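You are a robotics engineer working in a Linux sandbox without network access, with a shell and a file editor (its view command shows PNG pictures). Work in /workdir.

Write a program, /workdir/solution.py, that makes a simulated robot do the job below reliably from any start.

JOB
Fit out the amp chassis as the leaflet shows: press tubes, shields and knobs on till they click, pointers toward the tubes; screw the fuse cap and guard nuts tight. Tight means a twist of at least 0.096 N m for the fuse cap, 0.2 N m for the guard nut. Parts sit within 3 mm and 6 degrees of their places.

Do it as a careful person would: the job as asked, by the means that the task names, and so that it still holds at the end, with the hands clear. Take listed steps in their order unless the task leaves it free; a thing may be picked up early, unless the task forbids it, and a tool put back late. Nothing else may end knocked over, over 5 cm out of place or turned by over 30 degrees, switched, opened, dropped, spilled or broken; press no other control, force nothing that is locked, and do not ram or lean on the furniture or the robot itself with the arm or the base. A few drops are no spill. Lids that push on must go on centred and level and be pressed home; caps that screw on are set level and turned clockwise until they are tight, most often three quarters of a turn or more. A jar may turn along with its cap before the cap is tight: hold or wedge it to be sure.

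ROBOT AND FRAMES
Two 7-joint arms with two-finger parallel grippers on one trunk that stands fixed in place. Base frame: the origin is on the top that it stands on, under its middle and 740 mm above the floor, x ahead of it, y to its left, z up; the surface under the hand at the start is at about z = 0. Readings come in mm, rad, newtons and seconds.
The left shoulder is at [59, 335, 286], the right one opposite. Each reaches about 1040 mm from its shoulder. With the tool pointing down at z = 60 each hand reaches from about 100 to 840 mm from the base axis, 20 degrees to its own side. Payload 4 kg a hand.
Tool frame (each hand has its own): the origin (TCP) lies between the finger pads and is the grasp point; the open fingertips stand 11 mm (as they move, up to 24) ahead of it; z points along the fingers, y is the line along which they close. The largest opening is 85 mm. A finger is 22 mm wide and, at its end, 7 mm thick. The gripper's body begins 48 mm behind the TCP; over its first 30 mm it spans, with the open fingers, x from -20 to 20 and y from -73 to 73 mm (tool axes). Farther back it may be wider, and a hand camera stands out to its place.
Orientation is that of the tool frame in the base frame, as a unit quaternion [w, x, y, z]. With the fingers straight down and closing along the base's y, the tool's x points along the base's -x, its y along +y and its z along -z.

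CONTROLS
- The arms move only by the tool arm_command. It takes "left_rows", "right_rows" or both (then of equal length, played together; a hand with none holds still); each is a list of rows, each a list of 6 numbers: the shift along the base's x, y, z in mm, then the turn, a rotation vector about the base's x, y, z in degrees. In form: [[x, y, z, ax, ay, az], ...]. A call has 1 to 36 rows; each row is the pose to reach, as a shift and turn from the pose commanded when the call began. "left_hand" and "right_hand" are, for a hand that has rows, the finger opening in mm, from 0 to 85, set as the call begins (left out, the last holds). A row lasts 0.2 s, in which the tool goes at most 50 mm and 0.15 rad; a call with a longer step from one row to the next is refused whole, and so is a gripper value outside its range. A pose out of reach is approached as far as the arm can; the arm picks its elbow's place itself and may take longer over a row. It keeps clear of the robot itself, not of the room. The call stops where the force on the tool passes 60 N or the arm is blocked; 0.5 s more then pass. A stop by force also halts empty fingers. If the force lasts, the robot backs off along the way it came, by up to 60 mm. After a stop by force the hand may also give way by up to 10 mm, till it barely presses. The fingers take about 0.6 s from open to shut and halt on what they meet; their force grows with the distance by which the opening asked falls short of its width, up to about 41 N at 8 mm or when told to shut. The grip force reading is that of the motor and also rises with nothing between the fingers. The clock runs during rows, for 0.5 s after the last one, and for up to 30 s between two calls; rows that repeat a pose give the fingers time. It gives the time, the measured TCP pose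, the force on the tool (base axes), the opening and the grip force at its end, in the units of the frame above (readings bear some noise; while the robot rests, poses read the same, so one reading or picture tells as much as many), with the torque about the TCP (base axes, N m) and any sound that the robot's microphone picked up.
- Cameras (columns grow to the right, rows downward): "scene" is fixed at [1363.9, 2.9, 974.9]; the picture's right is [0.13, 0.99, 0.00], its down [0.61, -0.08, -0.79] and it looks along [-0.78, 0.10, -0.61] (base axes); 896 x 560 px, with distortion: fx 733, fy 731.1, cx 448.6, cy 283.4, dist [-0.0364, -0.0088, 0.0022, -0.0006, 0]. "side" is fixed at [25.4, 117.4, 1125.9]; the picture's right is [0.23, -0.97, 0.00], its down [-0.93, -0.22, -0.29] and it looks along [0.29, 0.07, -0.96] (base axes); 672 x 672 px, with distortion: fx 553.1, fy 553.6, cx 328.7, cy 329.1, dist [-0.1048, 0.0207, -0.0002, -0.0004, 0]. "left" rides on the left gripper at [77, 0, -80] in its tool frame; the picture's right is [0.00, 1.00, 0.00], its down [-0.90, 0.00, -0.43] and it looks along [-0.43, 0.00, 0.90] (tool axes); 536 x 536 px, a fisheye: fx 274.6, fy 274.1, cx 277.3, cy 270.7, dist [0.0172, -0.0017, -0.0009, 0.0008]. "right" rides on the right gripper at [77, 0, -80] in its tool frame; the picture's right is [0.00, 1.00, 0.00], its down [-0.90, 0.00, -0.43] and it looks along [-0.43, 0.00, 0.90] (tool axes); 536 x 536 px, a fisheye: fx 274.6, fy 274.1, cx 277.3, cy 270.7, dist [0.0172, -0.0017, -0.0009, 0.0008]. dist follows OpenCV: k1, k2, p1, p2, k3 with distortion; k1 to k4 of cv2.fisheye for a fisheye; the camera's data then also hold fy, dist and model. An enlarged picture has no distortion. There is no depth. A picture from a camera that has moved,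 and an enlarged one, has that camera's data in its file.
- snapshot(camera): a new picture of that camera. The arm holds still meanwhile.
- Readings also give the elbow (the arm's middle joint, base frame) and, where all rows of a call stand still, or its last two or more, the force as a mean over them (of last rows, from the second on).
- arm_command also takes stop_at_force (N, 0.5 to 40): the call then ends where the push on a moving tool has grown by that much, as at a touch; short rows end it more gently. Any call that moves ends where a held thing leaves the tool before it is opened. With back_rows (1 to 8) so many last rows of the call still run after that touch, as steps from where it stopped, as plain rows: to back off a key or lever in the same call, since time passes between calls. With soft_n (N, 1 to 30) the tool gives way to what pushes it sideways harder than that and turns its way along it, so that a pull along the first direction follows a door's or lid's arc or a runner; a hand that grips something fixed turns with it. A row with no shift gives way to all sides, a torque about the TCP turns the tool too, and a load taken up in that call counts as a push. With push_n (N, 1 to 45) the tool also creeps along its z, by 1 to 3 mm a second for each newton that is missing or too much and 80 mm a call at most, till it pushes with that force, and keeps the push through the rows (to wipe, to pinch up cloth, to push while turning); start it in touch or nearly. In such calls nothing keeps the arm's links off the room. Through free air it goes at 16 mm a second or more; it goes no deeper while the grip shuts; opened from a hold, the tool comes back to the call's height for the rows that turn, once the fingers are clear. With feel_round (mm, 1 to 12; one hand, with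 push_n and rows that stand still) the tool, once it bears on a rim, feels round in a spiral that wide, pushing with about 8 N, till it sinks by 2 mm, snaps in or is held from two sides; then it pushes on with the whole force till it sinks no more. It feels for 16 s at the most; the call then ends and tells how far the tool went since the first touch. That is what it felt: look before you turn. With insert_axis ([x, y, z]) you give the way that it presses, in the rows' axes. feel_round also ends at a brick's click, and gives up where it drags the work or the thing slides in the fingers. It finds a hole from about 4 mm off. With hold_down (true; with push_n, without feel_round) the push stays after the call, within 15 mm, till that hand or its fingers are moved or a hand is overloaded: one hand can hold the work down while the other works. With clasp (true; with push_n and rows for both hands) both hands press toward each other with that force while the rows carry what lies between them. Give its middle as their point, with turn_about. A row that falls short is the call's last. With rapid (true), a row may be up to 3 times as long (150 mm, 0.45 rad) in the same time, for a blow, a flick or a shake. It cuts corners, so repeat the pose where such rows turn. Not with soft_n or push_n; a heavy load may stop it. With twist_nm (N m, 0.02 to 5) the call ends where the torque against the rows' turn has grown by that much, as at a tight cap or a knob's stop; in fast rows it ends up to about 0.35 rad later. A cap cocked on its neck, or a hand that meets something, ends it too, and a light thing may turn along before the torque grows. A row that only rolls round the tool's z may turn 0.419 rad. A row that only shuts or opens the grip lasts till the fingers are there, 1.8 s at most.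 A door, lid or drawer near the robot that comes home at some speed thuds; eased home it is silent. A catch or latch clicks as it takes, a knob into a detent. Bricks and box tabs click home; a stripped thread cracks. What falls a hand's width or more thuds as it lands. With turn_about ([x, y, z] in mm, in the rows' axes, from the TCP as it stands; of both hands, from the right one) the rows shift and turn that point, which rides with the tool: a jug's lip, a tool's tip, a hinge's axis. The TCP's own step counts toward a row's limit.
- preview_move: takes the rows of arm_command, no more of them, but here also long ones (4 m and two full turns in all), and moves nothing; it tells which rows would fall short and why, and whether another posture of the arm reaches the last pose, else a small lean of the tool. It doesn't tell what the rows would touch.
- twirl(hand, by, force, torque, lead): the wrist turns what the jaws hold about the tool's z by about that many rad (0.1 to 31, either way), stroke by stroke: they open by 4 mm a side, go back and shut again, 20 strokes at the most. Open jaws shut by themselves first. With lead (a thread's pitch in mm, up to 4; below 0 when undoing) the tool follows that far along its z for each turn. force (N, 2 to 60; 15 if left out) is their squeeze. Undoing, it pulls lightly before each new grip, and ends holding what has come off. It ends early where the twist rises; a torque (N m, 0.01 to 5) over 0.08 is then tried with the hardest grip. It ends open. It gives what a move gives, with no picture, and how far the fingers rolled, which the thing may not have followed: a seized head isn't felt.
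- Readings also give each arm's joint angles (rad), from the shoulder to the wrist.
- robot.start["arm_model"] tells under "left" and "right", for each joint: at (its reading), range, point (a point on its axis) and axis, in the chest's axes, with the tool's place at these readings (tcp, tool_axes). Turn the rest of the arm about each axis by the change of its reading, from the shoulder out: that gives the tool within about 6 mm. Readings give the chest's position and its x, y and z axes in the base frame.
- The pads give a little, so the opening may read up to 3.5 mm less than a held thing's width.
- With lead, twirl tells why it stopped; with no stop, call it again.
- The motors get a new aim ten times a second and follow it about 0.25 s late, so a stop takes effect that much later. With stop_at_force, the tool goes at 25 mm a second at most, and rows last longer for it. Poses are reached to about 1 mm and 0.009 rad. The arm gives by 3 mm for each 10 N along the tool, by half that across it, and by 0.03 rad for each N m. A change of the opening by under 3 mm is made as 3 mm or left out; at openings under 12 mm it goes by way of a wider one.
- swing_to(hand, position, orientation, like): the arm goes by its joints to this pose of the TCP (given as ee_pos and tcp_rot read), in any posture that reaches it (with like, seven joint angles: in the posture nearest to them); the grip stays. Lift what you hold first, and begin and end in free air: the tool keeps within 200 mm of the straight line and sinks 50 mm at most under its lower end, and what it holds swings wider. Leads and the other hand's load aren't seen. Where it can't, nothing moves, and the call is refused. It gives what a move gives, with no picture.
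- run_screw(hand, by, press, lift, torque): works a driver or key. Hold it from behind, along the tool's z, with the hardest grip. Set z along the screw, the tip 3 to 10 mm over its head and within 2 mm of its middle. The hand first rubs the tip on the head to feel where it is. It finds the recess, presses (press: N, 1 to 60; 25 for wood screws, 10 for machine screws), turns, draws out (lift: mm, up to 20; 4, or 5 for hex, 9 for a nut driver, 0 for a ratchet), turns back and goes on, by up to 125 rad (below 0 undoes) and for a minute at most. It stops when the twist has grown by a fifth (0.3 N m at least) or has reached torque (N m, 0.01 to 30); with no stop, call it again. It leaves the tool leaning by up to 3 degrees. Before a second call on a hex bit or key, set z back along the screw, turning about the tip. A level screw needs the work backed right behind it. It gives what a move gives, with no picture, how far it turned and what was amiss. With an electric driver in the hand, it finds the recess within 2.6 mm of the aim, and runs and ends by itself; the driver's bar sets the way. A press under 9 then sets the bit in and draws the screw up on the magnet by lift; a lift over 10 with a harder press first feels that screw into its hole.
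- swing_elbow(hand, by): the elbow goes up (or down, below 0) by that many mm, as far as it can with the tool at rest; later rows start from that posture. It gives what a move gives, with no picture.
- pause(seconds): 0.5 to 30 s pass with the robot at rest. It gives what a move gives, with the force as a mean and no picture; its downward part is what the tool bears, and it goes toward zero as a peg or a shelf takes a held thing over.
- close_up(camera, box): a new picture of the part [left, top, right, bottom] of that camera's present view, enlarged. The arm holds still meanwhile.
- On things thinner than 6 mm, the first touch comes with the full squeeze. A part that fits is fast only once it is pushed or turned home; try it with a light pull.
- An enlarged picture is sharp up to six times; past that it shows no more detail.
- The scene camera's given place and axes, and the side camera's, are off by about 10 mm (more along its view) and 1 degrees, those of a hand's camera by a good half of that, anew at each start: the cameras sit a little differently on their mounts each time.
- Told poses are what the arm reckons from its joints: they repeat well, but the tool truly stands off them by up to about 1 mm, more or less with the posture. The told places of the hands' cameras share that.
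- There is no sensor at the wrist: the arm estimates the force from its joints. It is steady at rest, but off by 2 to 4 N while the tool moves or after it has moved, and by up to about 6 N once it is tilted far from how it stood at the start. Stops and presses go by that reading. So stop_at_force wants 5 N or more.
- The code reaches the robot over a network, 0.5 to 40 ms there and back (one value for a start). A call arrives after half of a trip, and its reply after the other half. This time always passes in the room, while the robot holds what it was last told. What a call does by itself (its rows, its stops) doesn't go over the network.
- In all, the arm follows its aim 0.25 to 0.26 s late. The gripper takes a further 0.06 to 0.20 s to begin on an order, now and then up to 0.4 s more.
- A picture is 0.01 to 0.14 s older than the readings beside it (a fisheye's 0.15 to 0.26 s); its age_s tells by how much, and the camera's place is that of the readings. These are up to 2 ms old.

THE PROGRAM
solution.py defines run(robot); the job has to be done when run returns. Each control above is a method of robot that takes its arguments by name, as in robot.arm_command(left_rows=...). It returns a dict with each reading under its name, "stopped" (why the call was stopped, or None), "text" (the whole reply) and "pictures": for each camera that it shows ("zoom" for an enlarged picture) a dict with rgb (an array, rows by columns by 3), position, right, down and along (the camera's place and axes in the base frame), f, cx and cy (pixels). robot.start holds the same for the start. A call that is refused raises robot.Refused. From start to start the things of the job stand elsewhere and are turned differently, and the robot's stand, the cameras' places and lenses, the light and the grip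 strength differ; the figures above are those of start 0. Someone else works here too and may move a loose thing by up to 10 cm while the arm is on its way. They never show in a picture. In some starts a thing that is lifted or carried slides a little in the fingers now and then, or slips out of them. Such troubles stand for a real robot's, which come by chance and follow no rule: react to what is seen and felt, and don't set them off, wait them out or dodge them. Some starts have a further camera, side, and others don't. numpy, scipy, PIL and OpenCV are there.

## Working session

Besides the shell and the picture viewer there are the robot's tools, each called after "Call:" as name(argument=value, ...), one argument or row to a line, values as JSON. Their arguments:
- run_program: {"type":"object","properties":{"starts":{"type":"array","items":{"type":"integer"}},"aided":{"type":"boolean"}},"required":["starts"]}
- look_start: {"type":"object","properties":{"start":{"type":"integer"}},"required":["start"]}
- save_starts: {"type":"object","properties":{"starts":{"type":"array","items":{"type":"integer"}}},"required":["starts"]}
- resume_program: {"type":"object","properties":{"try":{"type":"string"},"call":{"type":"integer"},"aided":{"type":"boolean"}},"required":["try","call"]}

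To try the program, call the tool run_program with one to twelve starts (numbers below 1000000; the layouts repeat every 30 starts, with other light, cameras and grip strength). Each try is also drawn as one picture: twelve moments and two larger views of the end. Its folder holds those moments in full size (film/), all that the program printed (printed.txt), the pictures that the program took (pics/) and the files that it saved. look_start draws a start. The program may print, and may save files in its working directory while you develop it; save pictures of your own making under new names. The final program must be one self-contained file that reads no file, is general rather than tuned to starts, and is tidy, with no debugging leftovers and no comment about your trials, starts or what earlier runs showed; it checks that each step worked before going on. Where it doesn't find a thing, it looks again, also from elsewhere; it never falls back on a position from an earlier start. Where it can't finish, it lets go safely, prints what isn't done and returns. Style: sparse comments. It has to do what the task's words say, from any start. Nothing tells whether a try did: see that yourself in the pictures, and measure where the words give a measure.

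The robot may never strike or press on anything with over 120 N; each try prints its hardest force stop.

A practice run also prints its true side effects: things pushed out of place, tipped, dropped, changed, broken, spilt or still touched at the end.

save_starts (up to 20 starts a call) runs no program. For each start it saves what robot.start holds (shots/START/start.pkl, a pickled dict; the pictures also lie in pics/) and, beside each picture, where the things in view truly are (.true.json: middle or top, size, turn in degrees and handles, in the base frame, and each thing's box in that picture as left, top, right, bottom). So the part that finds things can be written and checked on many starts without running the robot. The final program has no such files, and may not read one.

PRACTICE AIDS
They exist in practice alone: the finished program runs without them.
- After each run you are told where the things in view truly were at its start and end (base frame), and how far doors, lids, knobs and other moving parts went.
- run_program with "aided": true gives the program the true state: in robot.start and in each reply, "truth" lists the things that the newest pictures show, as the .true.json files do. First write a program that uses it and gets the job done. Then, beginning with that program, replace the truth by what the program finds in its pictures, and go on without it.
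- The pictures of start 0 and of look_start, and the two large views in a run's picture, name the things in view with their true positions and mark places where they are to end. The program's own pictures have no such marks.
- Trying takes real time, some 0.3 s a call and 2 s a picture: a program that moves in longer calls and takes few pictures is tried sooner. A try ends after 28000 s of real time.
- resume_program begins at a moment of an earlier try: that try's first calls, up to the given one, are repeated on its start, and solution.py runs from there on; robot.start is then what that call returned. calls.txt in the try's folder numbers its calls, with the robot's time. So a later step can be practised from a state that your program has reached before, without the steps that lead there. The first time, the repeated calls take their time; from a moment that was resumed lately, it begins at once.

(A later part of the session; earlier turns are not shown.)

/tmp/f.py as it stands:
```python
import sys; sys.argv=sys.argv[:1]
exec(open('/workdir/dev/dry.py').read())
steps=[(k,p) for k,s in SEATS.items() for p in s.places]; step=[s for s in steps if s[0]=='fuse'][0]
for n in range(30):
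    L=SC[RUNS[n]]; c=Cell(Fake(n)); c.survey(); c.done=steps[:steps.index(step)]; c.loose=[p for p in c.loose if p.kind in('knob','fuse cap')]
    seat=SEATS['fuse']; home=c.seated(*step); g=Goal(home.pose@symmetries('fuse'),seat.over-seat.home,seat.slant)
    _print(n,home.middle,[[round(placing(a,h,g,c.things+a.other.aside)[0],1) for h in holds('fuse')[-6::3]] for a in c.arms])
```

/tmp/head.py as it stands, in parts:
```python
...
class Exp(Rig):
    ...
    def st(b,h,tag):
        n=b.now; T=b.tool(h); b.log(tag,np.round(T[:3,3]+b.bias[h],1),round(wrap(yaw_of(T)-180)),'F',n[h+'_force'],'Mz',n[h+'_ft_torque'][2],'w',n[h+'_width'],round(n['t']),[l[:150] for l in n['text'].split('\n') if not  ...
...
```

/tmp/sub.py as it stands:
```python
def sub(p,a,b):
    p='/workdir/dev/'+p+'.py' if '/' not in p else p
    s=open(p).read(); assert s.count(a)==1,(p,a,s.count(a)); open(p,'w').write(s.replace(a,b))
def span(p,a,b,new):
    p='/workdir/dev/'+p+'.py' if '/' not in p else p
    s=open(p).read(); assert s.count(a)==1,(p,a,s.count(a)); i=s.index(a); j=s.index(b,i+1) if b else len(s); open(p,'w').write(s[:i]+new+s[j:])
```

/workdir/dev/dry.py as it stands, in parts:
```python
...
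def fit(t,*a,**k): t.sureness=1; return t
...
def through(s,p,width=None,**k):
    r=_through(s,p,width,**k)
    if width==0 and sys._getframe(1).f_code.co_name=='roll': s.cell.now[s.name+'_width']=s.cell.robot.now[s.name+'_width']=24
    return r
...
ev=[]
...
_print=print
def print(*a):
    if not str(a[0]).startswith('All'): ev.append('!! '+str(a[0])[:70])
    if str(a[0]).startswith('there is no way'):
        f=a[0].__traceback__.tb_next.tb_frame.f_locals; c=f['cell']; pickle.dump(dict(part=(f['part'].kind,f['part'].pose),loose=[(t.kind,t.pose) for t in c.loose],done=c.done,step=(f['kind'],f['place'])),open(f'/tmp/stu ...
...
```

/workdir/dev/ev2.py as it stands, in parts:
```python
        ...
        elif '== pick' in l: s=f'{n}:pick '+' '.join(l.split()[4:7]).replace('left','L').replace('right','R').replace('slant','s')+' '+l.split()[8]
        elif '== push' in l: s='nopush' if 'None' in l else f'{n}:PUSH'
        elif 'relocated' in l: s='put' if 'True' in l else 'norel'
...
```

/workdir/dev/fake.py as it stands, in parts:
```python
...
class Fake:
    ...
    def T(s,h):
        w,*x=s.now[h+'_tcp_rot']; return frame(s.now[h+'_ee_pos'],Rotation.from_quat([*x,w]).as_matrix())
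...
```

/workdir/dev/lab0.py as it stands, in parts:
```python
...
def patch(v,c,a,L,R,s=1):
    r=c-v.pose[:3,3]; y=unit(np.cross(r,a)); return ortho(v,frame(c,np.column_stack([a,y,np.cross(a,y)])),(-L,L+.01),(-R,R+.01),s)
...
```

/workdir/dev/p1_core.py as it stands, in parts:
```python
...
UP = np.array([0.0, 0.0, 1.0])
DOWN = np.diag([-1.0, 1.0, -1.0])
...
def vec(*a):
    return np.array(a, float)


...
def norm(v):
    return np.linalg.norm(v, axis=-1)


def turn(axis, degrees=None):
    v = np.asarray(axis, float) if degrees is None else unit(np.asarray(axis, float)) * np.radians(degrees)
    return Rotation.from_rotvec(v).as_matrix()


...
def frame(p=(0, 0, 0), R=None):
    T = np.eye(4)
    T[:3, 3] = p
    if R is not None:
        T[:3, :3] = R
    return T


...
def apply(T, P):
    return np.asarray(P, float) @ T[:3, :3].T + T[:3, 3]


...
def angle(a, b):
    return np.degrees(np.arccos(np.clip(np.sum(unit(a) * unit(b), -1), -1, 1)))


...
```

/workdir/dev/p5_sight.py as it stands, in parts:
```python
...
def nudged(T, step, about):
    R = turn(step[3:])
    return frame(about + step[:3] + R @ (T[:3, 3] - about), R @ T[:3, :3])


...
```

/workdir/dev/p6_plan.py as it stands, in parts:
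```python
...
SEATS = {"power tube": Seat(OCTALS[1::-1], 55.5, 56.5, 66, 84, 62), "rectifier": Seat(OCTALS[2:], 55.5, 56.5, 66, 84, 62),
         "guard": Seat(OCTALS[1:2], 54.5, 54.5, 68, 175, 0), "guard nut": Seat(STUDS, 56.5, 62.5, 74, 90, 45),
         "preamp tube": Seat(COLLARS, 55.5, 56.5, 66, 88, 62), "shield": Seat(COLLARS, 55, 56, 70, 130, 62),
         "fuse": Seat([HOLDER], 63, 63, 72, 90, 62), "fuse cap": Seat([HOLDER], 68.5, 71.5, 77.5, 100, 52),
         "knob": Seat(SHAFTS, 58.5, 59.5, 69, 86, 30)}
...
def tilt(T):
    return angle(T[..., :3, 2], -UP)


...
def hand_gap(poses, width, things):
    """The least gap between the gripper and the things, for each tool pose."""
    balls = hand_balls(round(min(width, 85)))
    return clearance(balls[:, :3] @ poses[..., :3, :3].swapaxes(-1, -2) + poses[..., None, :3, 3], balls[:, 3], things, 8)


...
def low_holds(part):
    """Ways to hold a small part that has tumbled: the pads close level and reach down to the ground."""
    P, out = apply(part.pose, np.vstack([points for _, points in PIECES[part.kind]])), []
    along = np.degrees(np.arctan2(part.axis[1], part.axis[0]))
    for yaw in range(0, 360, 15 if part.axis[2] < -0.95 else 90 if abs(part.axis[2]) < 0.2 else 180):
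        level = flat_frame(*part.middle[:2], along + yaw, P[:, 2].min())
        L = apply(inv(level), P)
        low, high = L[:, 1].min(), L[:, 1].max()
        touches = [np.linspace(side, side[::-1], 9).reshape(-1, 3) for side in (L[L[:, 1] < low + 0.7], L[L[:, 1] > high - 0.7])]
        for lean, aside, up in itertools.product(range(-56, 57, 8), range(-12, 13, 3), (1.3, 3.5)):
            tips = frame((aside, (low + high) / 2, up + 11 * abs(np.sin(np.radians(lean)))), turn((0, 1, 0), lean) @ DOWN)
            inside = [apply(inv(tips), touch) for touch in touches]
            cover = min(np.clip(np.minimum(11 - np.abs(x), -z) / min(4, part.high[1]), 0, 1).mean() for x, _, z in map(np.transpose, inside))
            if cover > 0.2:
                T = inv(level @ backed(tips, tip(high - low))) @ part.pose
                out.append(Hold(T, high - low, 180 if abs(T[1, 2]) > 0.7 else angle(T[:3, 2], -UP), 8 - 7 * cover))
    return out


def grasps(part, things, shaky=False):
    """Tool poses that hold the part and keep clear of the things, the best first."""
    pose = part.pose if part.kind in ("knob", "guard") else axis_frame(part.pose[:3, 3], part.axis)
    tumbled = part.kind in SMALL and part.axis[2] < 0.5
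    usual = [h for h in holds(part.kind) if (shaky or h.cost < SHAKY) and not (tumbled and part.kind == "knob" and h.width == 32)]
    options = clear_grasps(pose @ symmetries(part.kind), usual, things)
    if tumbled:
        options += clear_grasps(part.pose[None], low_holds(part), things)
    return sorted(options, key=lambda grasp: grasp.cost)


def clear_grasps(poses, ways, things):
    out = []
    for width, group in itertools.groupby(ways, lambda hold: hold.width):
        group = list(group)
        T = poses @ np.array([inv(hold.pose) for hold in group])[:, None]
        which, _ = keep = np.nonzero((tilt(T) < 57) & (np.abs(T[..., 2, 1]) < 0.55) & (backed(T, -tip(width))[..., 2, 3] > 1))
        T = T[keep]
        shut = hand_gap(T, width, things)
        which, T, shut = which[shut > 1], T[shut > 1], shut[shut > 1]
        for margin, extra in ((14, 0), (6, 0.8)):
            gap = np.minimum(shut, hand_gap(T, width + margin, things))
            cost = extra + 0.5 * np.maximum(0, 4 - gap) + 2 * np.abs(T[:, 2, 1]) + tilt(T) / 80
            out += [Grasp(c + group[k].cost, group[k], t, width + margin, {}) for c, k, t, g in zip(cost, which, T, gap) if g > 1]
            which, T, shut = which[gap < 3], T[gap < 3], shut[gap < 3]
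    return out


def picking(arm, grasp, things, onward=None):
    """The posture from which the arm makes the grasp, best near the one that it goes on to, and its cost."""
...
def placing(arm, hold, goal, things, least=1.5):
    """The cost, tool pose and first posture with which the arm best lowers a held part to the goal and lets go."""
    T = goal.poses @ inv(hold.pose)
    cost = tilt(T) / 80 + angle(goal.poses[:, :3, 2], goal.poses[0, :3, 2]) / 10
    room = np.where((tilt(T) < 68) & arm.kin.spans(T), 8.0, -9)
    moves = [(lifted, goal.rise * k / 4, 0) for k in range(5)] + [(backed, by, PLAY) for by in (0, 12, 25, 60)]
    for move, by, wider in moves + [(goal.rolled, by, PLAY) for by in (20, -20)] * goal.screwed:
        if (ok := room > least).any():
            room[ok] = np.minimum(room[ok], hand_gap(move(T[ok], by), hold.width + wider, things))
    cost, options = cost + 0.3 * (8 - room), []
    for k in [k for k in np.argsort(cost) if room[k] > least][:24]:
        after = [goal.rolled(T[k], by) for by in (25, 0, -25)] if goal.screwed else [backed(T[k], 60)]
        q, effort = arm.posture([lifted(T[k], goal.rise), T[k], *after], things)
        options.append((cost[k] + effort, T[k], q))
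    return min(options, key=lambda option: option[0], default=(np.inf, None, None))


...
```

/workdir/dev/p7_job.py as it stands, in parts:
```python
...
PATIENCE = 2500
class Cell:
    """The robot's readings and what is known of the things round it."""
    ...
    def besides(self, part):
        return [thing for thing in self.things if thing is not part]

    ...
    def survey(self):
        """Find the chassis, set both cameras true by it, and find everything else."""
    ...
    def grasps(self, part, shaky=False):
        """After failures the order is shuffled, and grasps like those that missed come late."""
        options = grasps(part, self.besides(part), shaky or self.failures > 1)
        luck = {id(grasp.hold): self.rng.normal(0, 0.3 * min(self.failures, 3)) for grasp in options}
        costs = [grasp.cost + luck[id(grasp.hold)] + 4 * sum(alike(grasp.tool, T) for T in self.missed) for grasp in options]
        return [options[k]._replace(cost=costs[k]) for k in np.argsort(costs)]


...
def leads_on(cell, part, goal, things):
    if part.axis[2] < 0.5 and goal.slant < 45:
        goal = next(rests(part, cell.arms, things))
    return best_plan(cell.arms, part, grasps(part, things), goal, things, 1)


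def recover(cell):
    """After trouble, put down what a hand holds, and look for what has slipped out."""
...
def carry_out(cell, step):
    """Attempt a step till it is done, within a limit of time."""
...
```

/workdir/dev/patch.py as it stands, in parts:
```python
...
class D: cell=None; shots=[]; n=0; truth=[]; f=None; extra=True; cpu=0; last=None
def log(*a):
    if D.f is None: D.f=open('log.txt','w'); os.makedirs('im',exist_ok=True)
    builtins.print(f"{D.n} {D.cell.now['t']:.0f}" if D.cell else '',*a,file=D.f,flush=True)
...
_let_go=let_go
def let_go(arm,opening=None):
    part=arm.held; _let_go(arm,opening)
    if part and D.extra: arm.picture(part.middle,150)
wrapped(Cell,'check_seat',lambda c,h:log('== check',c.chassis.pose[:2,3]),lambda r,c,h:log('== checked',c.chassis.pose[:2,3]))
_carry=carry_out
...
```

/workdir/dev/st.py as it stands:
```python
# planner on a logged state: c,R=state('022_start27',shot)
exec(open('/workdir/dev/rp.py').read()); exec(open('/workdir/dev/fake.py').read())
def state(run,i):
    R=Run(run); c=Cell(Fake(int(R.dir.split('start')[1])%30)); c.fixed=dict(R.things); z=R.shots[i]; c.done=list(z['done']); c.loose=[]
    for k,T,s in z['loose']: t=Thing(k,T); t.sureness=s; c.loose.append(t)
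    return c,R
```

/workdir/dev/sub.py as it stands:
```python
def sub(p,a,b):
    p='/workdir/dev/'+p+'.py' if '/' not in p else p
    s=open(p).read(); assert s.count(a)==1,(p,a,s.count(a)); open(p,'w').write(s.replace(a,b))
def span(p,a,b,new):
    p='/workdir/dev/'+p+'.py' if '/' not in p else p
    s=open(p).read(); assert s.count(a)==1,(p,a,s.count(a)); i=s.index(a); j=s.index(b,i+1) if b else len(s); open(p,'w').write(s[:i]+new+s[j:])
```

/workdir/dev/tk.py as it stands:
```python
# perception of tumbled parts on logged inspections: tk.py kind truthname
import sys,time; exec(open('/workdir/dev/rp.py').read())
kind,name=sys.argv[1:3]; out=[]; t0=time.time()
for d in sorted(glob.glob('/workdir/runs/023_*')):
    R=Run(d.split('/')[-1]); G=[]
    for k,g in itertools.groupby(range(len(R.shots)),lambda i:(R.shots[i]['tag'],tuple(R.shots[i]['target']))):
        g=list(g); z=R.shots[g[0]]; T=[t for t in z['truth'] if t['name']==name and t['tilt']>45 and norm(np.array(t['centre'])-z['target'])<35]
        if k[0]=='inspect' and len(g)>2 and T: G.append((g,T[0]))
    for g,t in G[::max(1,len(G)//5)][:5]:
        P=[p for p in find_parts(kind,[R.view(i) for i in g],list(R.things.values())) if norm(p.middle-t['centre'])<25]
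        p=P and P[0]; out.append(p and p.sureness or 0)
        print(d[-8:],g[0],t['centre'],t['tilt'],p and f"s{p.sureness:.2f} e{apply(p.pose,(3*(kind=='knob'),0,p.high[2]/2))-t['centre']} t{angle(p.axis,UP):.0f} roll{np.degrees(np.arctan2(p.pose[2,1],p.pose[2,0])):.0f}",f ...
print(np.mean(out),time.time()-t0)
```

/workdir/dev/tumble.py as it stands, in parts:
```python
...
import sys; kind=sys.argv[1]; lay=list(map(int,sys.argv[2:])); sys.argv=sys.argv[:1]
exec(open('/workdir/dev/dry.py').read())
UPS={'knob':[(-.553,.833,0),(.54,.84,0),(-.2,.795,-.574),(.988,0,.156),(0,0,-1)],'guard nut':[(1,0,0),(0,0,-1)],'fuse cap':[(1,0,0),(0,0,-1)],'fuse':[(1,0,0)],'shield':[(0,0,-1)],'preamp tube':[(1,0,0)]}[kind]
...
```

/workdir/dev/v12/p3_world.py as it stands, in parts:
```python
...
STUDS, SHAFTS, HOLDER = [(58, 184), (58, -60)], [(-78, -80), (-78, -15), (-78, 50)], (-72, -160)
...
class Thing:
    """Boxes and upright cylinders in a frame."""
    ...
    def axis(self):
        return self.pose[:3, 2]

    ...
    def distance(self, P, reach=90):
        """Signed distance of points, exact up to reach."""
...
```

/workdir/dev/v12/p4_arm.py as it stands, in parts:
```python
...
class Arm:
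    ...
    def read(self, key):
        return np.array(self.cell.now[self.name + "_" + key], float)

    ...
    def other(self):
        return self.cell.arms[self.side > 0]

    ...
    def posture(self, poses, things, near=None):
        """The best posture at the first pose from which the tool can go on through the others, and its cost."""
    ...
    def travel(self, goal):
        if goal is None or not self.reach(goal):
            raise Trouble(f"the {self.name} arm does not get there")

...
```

```bash
cd /workdir; sed -i "s/for h in holds('fuse')\[-6::3\]/for h in holds('fuse') if h.slant==60 and h.cost>5/" /tmp/f.py; python3 /tmp/f.py | sed 's/np.float64//g; s/[(),]//g'; python3 dev/ev2.py 023 fuse 700
```

```text
0 [253. -90.  79.] [[4.4 inf inf 4.8 inf inf] [4.1 inf inf 3.5 inf inf]]
1 [ 253. -240.   79.] [[4.0 inf inf 4.2 inf inf] [3.3 inf inf 3.3 inf inf]]
2 [203. -90.  79.] [[inf inf inf inf inf inf] [inf inf inf inf inf inf]]
3 [ 254. -198.   79.] [[inf inf inf inf inf inf] [3.6 inf inf 3.2 inf inf]]
4 [ 253. -340.   79.] [[3.4 inf inf 3.5 inf inf] [3.1 inf inf 3.3 inf inf]]
5 [ 254. -145.   79.] [[4.2 inf inf 4.7 inf inf] [3.7 inf inf 3.1 inf inf]]
6 [ 253. -240.   79.] [[4.4 inf inf 4.0 inf inf] [3.4 inf inf 3.3 inf inf]]
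7 [ 261. -134.   79.] [[4.1 inf inf 4.7 inf inf] [3.6 inf inf 3.1 inf inf]]
8 [ 253. -140.   79.] [[4.2 inf inf 4.7 inf inf] [3.7 inf inf 3.1 inf inf]]
9 [ 253. -340.   79.] [[3.4 inf inf 3.5 inf inf] [3.4 inf inf 3.3 inf inf]]
10 [ 253. -240.   79.] [[4.3 inf inf 4.0 inf inf] [3.3 inf inf 3.3 inf inf]]
11 [ 270. -249.   79.] [[4.2 inf inf 4.0 inf inf] [3.3 inf inf 3.3 inf inf]]
12 [262. -42.  79.] [[3.8 inf inf 4.1 inf inf] [4.2 inf inf 4.0 inf inf]]
13 [ 206. -191.   79.] [[inf inf inf inf inf inf] [3.5 inf inf 4.1 inf inf]]
14 [ 271. -231.   79.] [[4.5 inf inf 3.9 inf inf] [3.4 inf inf 3.2 inf inf]]
15 [ 192. -142.   79.] [[inf inf inf inf inf inf] [3.8 inf inf 3.9 inf inf]]
16 [253. -40.  79.] [[5.2 inf inf 4.7 inf inf] [4.4 inf inf 4.1 inf inf]]
17 [ 260. -233.   79.] [[4.4 inf inf 4.5 inf inf] [3.6 inf inf 3.2 inf inf]]
18 [203. -90.  79.] [[inf inf inf inf inf inf] [inf inf inf inf inf inf]]
19 [ 203. -190.   79.] [[inf inf inf inf inf inf] [3.6 inf inf 4.2 inf inf]]
20 [ 261. -328.   79.] [[3.4 inf inf 3.6 inf inf] [3.0 inf inf 3.4 inf inf]]
21 [ 252. -190.   79.] [[4.2 inf inf 4.7 inf inf] [3.6 inf inf 3.1 inf inf]]
22 [ 262. -352.   79.] [[3.4 inf inf 3.5 inf inf] [3.0 inf inf 3.4 inf inf]]
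23 [ 254. -139.   79.] [[4.4 inf inf 4.9 inf inf] [3.7 inf inf 3.1 inf inf]]
24 [182.  -6.  79.] [[inf inf inf inf inf inf] [inf inf inf inf inf inf]]
25 [253. -90.  79.] [[4.3 inf inf 4.9 inf inf] [4.1 inf inf 3.5 inf inf]]
26 [ 253. -140.   79.] [[4.2 inf inf 4.7 inf inf] [3.6 inf inf 3.1 inf inf]]
27 [408.  65.  79.] [[3.4 inf inf 3.6 inf inf] [3.1 inf inf inf inf inf]]
28 [ 262. -228.   79.] [[4.5 inf inf 4.0 inf inf] [3.4 inf inf 3.2 inf inf]]
29 [ 253. -240.   79.] [[3.9 inf inf 4.3 inf inf] [3.3 inf inf 3.3 inf inf]]
## start300 @[393 -205 24.] t0 err[-1 -0 -0.] dt0 s0.40; 495:pick R s0 w6 tilt0; !504 DROPPED  at [358.5 -188.1 79.1]; @[379. -183 11] t90 err[-1. 0 0] dt-0 s0.50; none; @[336 -189 18] t0 s0.50; 544:pick L s0 w11.2 tilt0; put; @[379. -184 11] t90 err[-1. -0 0] dt-0 s0.51; norel; 582:PUSH; @[375 -185 11] t90 err[-1 -0 0] dt-0 s0.56; none; @[375 -184 11] t90 err[-1 0 0] dt-0 s0.48; norel; 623:PUSH; @[373 -185 11] t90 err[-0 -0 0] dt-0 s0.55; none; @; norel; 662:PUSH; @[369 -140 3] t90 err[-0 -0 0] dt-0 s0.45; norel; 696:PUSH; @None; @; @[368 -140. 3] t90 err[-1 0. 0] dt0 s0.46; norel; 749:PUSH; @None; !882 no  is to be found; !1008 no  is to be found; => False t2586
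  
## start301 @[394 -355 24.] t0 err[-0 -0 -0.] dt0 s0.47; 769:pick R s15 w6 tilt15; !779 DROPPED  at [304.5 -287. 103.]; @None; !905 no  is to be found; @; !1028 no  is to be found; @; !1151 no  is to be found; @; !1274 no  is to be found; => False t2987
  
## start302 @[345 -203 24.] t0 err[0 1 -0.] dt0 s0.43; 441:pick R s0 w6 tilt0; !450 DROPPED  at [295.9 -191.6 79.4]; @[297 -147 3] t90 err[-0 2 0] dt0 s0.35; none; @[330 -151 12] t90 err[-0 0 0] dt-0 s0.59; norel; 488:PUSH; @[297 -148 3] t90 err[-0 1 0] dt-0 s0.44; none; @[345 -150 12] t90 err[-0 1 0] dt-0 s0.59; 535:pick L s110 w24.4 tilt20; put; @[297 -148 3] t90 err[-0 1 0] dt-0 s0.45; none; @[298 -147 -0] t81 err[0 2 -3] dt-8 s0.45; nopush; !599 there is no way to take next part; @[298 -148 3] t90 err[0 1 0] dt0 s0.42; norel; 626:PUSH; @[300 -149 1.] t77 err[-1 2 -2.] dt-12 s0.51; none; @None; @[301 -149 3] t90 err[-0 2 0] dt0 s0.49; 682:PUSH; @None; @[308 -150 3] t90 err[-1 1 0] dt-0 s0.47; none; @
## start303 @[395 -305 24.] t0 s0.47; 560:pick R s0 w6 tilt0; !570 DROPPED  at [314.1 -244.8 117.3]; @[314 -241 67] t1 s0.25; 615:pick L s0 w6 tilt2; !624 fingers missed ; @[313 -241 67] t0 s0.35; 648:pick R s0 w6 tilt0; => True t1666
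  
## start304 @[394 -458 24.] t0 s0.47; 705:pick R s15 w6 tilt15; !715 DROPPED  at [318. -387.9 92.2]; @[316 -455 11] t90 s0.55; none; @[350 -449 18] t0 s0.60; 747:pick R s0 w11.2 tilt0; put; @[316 -455 11] t90 s0.53; none; @[317 -454 11] t90 s0.56; 783:pick R s60 w6 tilt30; put; @[427 -521 11] t90 s0.58; 815:pick R s60 w6 tilt30; => True t1952
  
## start305 @[402 -263 24.] t0 err[-2 -0 -0.] dt0 s0.43; 467:pick R s0 w6 tilt0; !478 DROPPED  at [337.4 -250.9 78.4]; @[302. -265 11] t90 err[-2. -0 0] dt-0 s0.58; 503:pick R s60 w6 tilt30; => True t1355
  
## start306 
## start307 @[394 -255 24.] t0 err[-0 -0 -0.] dt0 s0.44; 499:pick R s0 w6 tilt0; !508 DROPPED  at [350.8 -203.9 54.7]; @[379 -194 3] t90 err[-0 -1 0] dt-0 s0.49; norel; 536:PUSH; @None; @[379 -194 3] t90 err[-0 -1 0] dt-0 s0.43; norel; 570:PUSH; @None; @[379 -194 3] t90 err[0 -1 0] dt0 s0.45; norel; 644:PUSH; @None; @[379 -194 3] t90 err[0 -1 0] dt-0 s0.45; none; @[379. -193 3] t90 err[0. -0 0] dt-0 s0.46; 686:PUSH; @None; @[379. -194 3] t90 err[0. -1 0] dt-0 s0.45; norel; 720:PUSH; @None; @[375 -193 3] t90 err[-0 -0 0] dt0 s0.46; norel; 794:PUSH; @None; @[375 -193 3] t90 err[-0 -0 0] dt0 s0.47; norel; 828:PUSH; @None; @[366 -195 3] t90 err[0 -1 0] dt0 s0.46; norel; 900:PUSH; @None; @[365 -194 3] t90 er
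## start48 @[343 -204 24.] t0 err[-1 0 -0.] dt0 s0.44; 586:pick R s0 w6 tilt0; !596 DROPPED  at [293.6 -191.4 79.6]; @[279 -180 11] t90 err[-1 0 0] dt0 s0.59; 622:pick R s60 w6 tilt30; put; @[509 -249 3] t90 err[-0 0 0] dt-0 s0.50; 655:pick L s60 w6 tilt30; put; @[409 -229 11] t90 err[-1 0 0] dt-0 s0.58; 693:pick L s60 w6 tilt30; put; @[419 -140 3] t90 err[-1 1 0] dt0 s0.53; norel; 732:PUSH; @[418 -141 3] t90 err[-1 -0 0] dt0 s0.50; none; @[419. -140 3] t90 err[-1. 0 0] dt-0 s0.52; nopush; !781 there is no way to take next part; @[418 -140 3] t90 err[-1 0 0] dt-0 s0.52; norel; 805:PUSH; @[415 -141 3] t90 err[-1 0 0] dt-0 s0.52; 844:pick L s60 w6 tilt30; put; @[416 4 3] t90 err[-1 0 0] dt-0 s0.51; none;
## start57 @[402 -369. 24.] t0 err[-0 -1. -0.] dt0 s0.45; 426:pick R s0 w6 tilt0; !436 DROPPED  at [431.5 -57.6 101.2]; !585 no  is to be found; !704 no  is to be found; !823 no  is to be found; !942 no  is to be found; => False t2312
  
```

```bash
cd /workdir; cat > dev/x4.py <<'E'
# righting practice: drop a small part so that it tumbles, fetch it again, and so on
D.extra=False; D.practice=False
class Fetched(Exception): pass
_insert=insert
def insert(cell,arm,kind,goal):
    if D.practice: raise Fetched(arm,goal)
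    _insert(cell,arm,kind,goal)
_bp=best_plan
def best_plan(arms,part,options,goal,things,enough=12):
    if D.practice and goal.slant==45 and enough==12 and part.axis[2]>.9: return _bp(arms,part,[g for g in options if g.hold.slant==45],goal,things,3) or _bp(arms,part,options,goal,things)
    return _bp(arms,part,options,goal,things,enough)
def drop(cell,arm,kind,goal):
    rng,th=cell.rng,cell.things; tray=cell.fixed['parts tray'].middle
    for n in range(3000):
        s=rng.uniform(0,.75); zone=(1-s)*tray+s*goal.poses[0,:3,3]+np.r_[rng.uniform(-70,70,2),0]; zone[2]=0
        while min(t.distance(zone[None])[0] for t in th)<1: zone[2]+=2
        R=turn(UP,rng.uniform(0,360))@turn(np.r_[rng.normal(size=2),0],rng.uniform(60-n/80,80))@DOWN; T=frame(zone+UP*rng.uniform(22,45+n/60),R)@frame(-apply(arm.in_hand,(0,0,10)))
        if kind=='guard nut' and angle((T@arm.in_hand)[:3,2],UP)<120-n/40: continue
        if zone[2]<60 and hand_gap(T[None],50,th)[0]>5 and (q:=arm.posture([T],th+arm.other.aside)[0]) is not None and np.abs(q-arm.q).max()<1.6+n/200: break
    arm.travel(q); cell.lost,arm.held=Thing(kind,arm.load),None; arm.through([arm.aim]*6,50); log('!! DROPPED',kind,cell.lost.middle)
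_likely=Cell.likely
def likely(s,kind):
    L=_likely(s,kind); T=[p for p in L if p.axis[2]<.5]
    return T if T and D.practice and sys._getframe(1).f_code.co_name=='seek' and sys._getframe(2).f_code.co_name=='find' else L
Cell.likely=likely
def practise(c,step,n,until):
    D.practice=True
    for k in range(n+1):
        if c.now['t']>until: break
        t=c.now['t']
        try: _carry(c,step); log('X step',step,False); break
        except Fetched as f:
            log('X step',step,True); arm,goal=f.args
            try:
                if k<n and c.now['t']<until-100: drop(c,arm,step[0],goal)
                else: break
            except Trouble as e: log('!!',e)
    D.practice=False
    try: recover(c)
    except Trouble as e: log('!!',e)
def job(robot):
    c=Cell(robot); c.survey(); c.rng=np.random.default_rng(int(abs(c.arms[0].lens['f'])*1000))
    practise(c,('knob',SHAFTS[0]),7,1900); practise(c,('guard nut',STUDS[1]),3,c.now['t']+800); practise(c,('fuse',HOLDER),3,c.now['t']+700); print('All done')
_run=job; PATIENCE=700
E
python3 - <<'E'
exec(open('/workdir/dev/sub.py').read())
sub('p6_plan','''angle(T[:3, 2], -UP), 8 - 7 * cover))''','''angle(T[:3, 2], -UP), 7 - 6 * cover))''')
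sub('p6_plan','''    cost = tilt(T) / 80 + angle(goal.poses[:, :3, 2], goal.poses[0, :3, 2]) / 10
''','''    cost = tilt(T) / 80 + (angle(goal.poses[:, :3, 2], goal.poses[0, :3, 2]) / 18) ** 2
''')
E
(timeout 300 python3 dev/tumble.py knob 3 > /tmp/a.txt 2>&1 &  timeout 250 python3 dev/tumble.py fuse 3 4 5 6 7 27 > /tmp/b.txt 2>&1; wait); cat /tmp/a.txt /tmp/b.txt
cat > /tmp/s.py <<'E'
exec(open('/workdir/dev/st.py').read())
for run,i,kind,p in (('023_start48',276,'knob',(250,-157,11)),('022_start27',200,'knob',(193,-420,10)),('023_start307',112,'fuse',(379,-194,3)),('023_start300',108,'fuse',(379,-184,11)),('023_start302',110,'fuse',(298,-148,3))):
    c,R=state(run,i); part=min(c.loose,key=lambda t:norm(t.middle-p)); th=c.besides(part); o=c.grasps(part)
    r=[g for g in o[:300] if any(picking(a,g,th+a.other.aside)[0] is not None for a in c.arms)]
    print(run,part.kind,part.middle,len(o),len(r),[(round(g.cost,1),round(g.hold.slant),round(g.hold.width),round(float(tilt(g.tool)))) for g in r[:6]])
E
python3 /tmp/s.py | sed 's/np.float64//g'
```

```text
3 (-0.553, 0.833, 0) [  23. -350.   21.] True robot 246 cpu 14 PUT knob t90>125 s90 w21; PUT knob t125>0 s101 w33
3 (0.54, 0.84, 0) [-66. 153.  66.] True robot 187 cpu 6 PUT knob t90>125 s90 w21; PUT knob t125>0 s101 w33
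3 (-0.2, 0.795, -0.574) [ -45. -115.   67.] True robot 299 cpu 15 PUSH knob 78; PUT knob t125>125 s109 w33; PUT knob t125>0 s101 w33
3 (0.988, 0, 0.156) [ -31. -378.   21.] True robot 130 cpu 2 PUT knob t81>0 s81 w23
3 (0, 0, -1) [-49.  -2.  64.] True robot 233 cpu 25 PUT knob t180>125 s148 w23; PUT knob t125>0 s101 w33
3 (1, 0, 0) [ 147. -210.    3.] True robot 98 cpu 2 PUT fuse t90>90 s90 w32
4 (1, 0, 0) [-98.  46.  57.] True robot 66 cpu 1 
5 (1, 0, 0) [-86. 111.  57.] True robot 159 cpu 3 PUT fuse t90>90 s90 w32
6 (1, 0, 0) [126. 199.   3.] True robot 113 cpu 3 PUT fuse t90>90 s90 w6
7 (1, 0, 0) [ 129. -142.    3.] True robot 113 cpu 2 PUT fuse t90>90 s60 w6
27 (1, 0, 0) [-77.  64.  57.] True robot 95 cpu 3 PUT fuse t90>90 s90 w32
023_start48 knob [ 328.4 -154.2   11.7] 0 0 []
022_start27 knob [ 193.4 -423.3   10.1] 40 0 []
023_start307 fuse [ 460.7 -192.9    3.1] 6 6 [((6.5), 90, 6, 0), ((6.5), 90, 6, 0), ((6.9), 90, 6, 0), ((7.3), 90, 6, 0), ((7.3), 90, 6, 0), ((7.7), 90, 6, 0)]
023_start300 fuse [ 379.  -183.7   11.1] 0 0 []
023_start302 fuse [ 297.9 -148.3    3.1] 0 0 []
```

```bash
cd /workdir; cat > dev/redo.py <<'E'
# dry run from logged states: redo.py 'run kind x y z' ...
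import sys; cases=sys.argv[1:]; sys.argv=sys.argv[:1]
exec(open('/workdir/dev/dry.py').read())
def load(case):
    global n
    run,kind,*p=case.split(); kind=kind.replace('_',' '); p=np.array(p,float); n=int(run.split('start')[1])%30; S=pickle.load(open(f'/workdir/runs/{run}/shots.pkl','rb'))
    z,T=max(((z,T) for z in S['shots'] for k,T,s in z['loose'] if k==kind and norm(Thing(k,T).middle-p)<5 and s>.3),key=lambda a:a[0]['tag']=='inspect')
    c=Cell(Fake(n)); c.fixed={k:Thing(k,T) for k,T in S['fixed'].items() if k!='unseen'}
    steps=[(k,p) for k,s in SEATS.items() for p in s.places]; step=[s for s in steps if s[0]==kind][-1]; c.done=steps[:steps.index(step)]
    part=fit(Thing(kind,T)); c.loose=[part]+[fit(Thing(k,T)) for k,T,s in z['loose'] if s>.3 and list(SEATS).index(k)>list(SEATS).index(kind)]
    return c,part,step
for case in cases:
    c,part,step=load(case); ev.clear(); t0=time.process_time()
    try: carry_out(c,step)
    except KeyError: pass
    except Exception: ev.append(traceback.format_exc()[-700:])
    _print(case,step in c.done,f"robot {c.now['t']:.0f} cpu {time.process_time()-t0:.0f}",'; '.join(k+(f' x{m}' if (m:=len(list(g)))>1 else '') for k,g in itertools.groupby(ev))[:430],flush=True)
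E
(timeout 500 python3 dev/redo.py "023_start48 knob 248 -157 11" "023_start48 knob 327 -153 13" "023_start48 knob 363 -153 15" "022_start27 knob 193 -420 10" "023_start305 knob 250 -32 64" "023_start307 knob 247 -208 11" > /tmp/a.txt 2>&1 & timeout 500 python3 dev/redo.py "023_start307 fuse 379 -194 3" "023_start300 fuse 379 -184 11" "023_start302 fuse 298 -148 3" "023_start300 fuse 369 -140 3" > /tmp/b.txt 2>&1; wait); cat /tmp/a.txt /tmp/b.txt
```

```text
023_start48 knob 248 -157 11 True robot 367 cpu 8 PUSH knob 78; PUT knob t92>125 s108 w33; PUT knob t125>0 s101 w33
Traceback (most recent call last):
  File "/workdir/dev/redo.py", line 13, in <module>
    c,part,step=load(case); ev.clear(); t0=time.process_time()
                ~~~~^^^^^^
  File "/workdir/dev/redo.py", line 7, in load
    z,T=max(((z,T) for z in S['shots'] for k,T,s in z['loose'] if k==kind and norm(Thing(k,T).middle-p)<5 and s>.3),key=lambda a:a[0]['tag']=='inspect')
        ~~~^^^^^^^^^^^^^^^^^^^^^^^^^^^^^^^^^^^^^^^^^^^^^^^^^^^^^^^^^^^^^^^^^^^^^^^^^^^^^^^^^^^^^^^^^^^^^^^^^^^^^^^^^^^^^^^^^^^^^^^^^^^^^^^^^^^^^^^^^^^^^
ValueError: max() iterable argument is empty
023_start307 fuse 379 -194 3 True robot 141 cpu 5 PUSH fuse 81; PUT fuse t90>90 s90 w6
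023_start300 fuse 379 -184 11 True robot 1153 cpu 31 PUT knob t0>0 s0 w11; PUT fuse t90>90 s90 w32 x19
023_start302 fuse 298 -148 3 True robot 166 cpu 7 PUT fuse cap t90>90 s106 w24; PUSH fuse 111
023_start300 fuse 369 -140 3 True robot 99 cpu 3 PUSH fuse 81
```

```bash
cd /workdir; python3 - <<'E'
exec(open('/workdir/dev/sub.py').read())
span('p6_plan','''    if tumbled:
        options +=''','''    return sorted(options''','''    # A part that has tumbled turns into line as the pads close on it.
    for skew, ways in itertools.product((0, 0.2, -0.2), [low_holds(part)] if tumbled else []):
        options += clear_grasps(nudged(part.pose, vec(0, 0, 0, 0, 0, skew), part.middle)[None], ways, things, 10 * abs(skew))
''')
sub('p6_plan','def clear_grasps(poses, ways, things):','def clear_grasps(poses, ways, things, penalty=0):')
sub('p6_plan','for margin, extra in ((14, 0), (6, 0.8)):','for margin, extra in ((14, penalty), (6, penalty + 0.8)):')
sub('p6_plan','range(0, 360, 15 if part.axis[2] < -0.95','range(0, 360, 30 if part.axis[2] < -0.95')
sub('p7_job','if part.axis[2] < 0.5 and goal.slant < 45:','if part.axis[2] < 0.5 and goal.slant < 60:')
sub('/workdir/dev/redo.py',"<5 and s>.3),key","<8 and s>.22),key")
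sub('/workdir/dev/patch.py',"    part=arm.held; _let_go(arm,opening)","    part=arm.held\n    if part: log(f'== release lean{angle(arm.load[:3,2],UP):.0f} tilt{tilt(arm.pose):.0f}')\n    _let_go(arm,opening)")
sub('/workdir/dev/ev2.py',"        elif '== push' in l","        elif '== release' in l: s=l.split()[4]\n        elif '== push' in l")
E
(timeout 500 python3 dev/redo.py "023_start48 knob 248 -157 11"  "023_start48 knob 363 -153 15" "022_start27 knob 193 -420 10" "023_start305 knob 250 -32 64" "023_start307 knob 247 -208 11" > /tmp/a.txt 2>&1 & timeout 500 python3 dev/tumble.py "guard nut" 1 4 8 > /tmp/b.txt 2>&1;  timeout 500 python3 dev/tumble.py "fuse cap" 1 4 8 >> /tmp/b.txt 2>&1; wait); cat /tmp/a.txt /tmp/b.txt
```

```text
023_start48 knob 248 -157 11 True robot 182 cpu 3 PUT knob t92>0 s92 w33
023_start48 knob 363 -153 15 True robot 91 cpu 1 
022_start27 knob 193 -420 10 True robot 181 cpu 6 PUT knob t121>125 s169 w33; PUT knob t125>0 s101 w33
023_start305 knob 250 -32 64 True robot 191 cpu 6 PUSH knob 56; PUT knob t126>0 s102 w33
023_start307 knob 247 -208 11 True robot 328 cpu 10 PUSH knob 53; PUT knob t118>125 s134 w32; PUT knob t125>0 s101 w33
1 (1, 0, 0) [-72.   4.  66.] True robot 136 cpu 4 PUT guard nut t90>0 s82 w25
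1 (0, 0, -1) [-74. 194.  60.] True robot 208 cpu 9 PUT guard nut t180>82 s140 w25; PUT guard nut t90>0 s82 w25
4 (1, 0, 0) [-98.  56.  66.] True robot 151 cpu 4 PUT guard nut t90>0 s90 w25
4 (0, 0, -1) [ 135. -362.   14.] True robot 132 cpu 8 PUT guard nut t180>82 s124 w25; PUT guard nut t90>0 s82 w25
8 (1, 0, 0) [  40. -320.   20.] True robot 110 cpu 5 PUT guard nut t90>0 s90 w25
8 (0, 0, -1) [ -62. -120.   60.] True robot 229 cpu 7 PUT guard nut t180>82 s148 w25; PUT guard nut t90>0 s82 w25
1 (1, 0, 0) [-68.   7.  66.] True robot 109 cpu 6 PUT fuse cap t90>0 s90 w24
1 (0, 0, -1) [-74. 194.  65.] True robot 204 cpu 10 PUT fuse cap t180>90 s156 w24; PUT fuse cap t90>0 s90 w24
4 (1, 0, 0) [-98.  51.  66.] True robot 150 cpu 5 PUT fuse cap t90>0 s90 w24
4 (0, 0, -1) [ 135. -362.   19.] True robot 130 cpu 7 PUT fuse cap t180>90 s124 w24
8 (1, 0, 0) [  37. -324.   20.] True robot 87 cpu 3 
8 (0, 0, -1) [ -62. -120.   65.] True robot 218 cpu 11 PUT fuse cap t180>90 s148 w24; PUT fuse cap t90>0 s90 w24
```

```bash
cd /workdir
cd dev; python3 build.py ../net3.pkl 20 dev x4.py; cd ..; python3 -c "import solution"; python3 -m pyflakes solution.py 2>/dev/null | head
```

```text
88070 182148
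```

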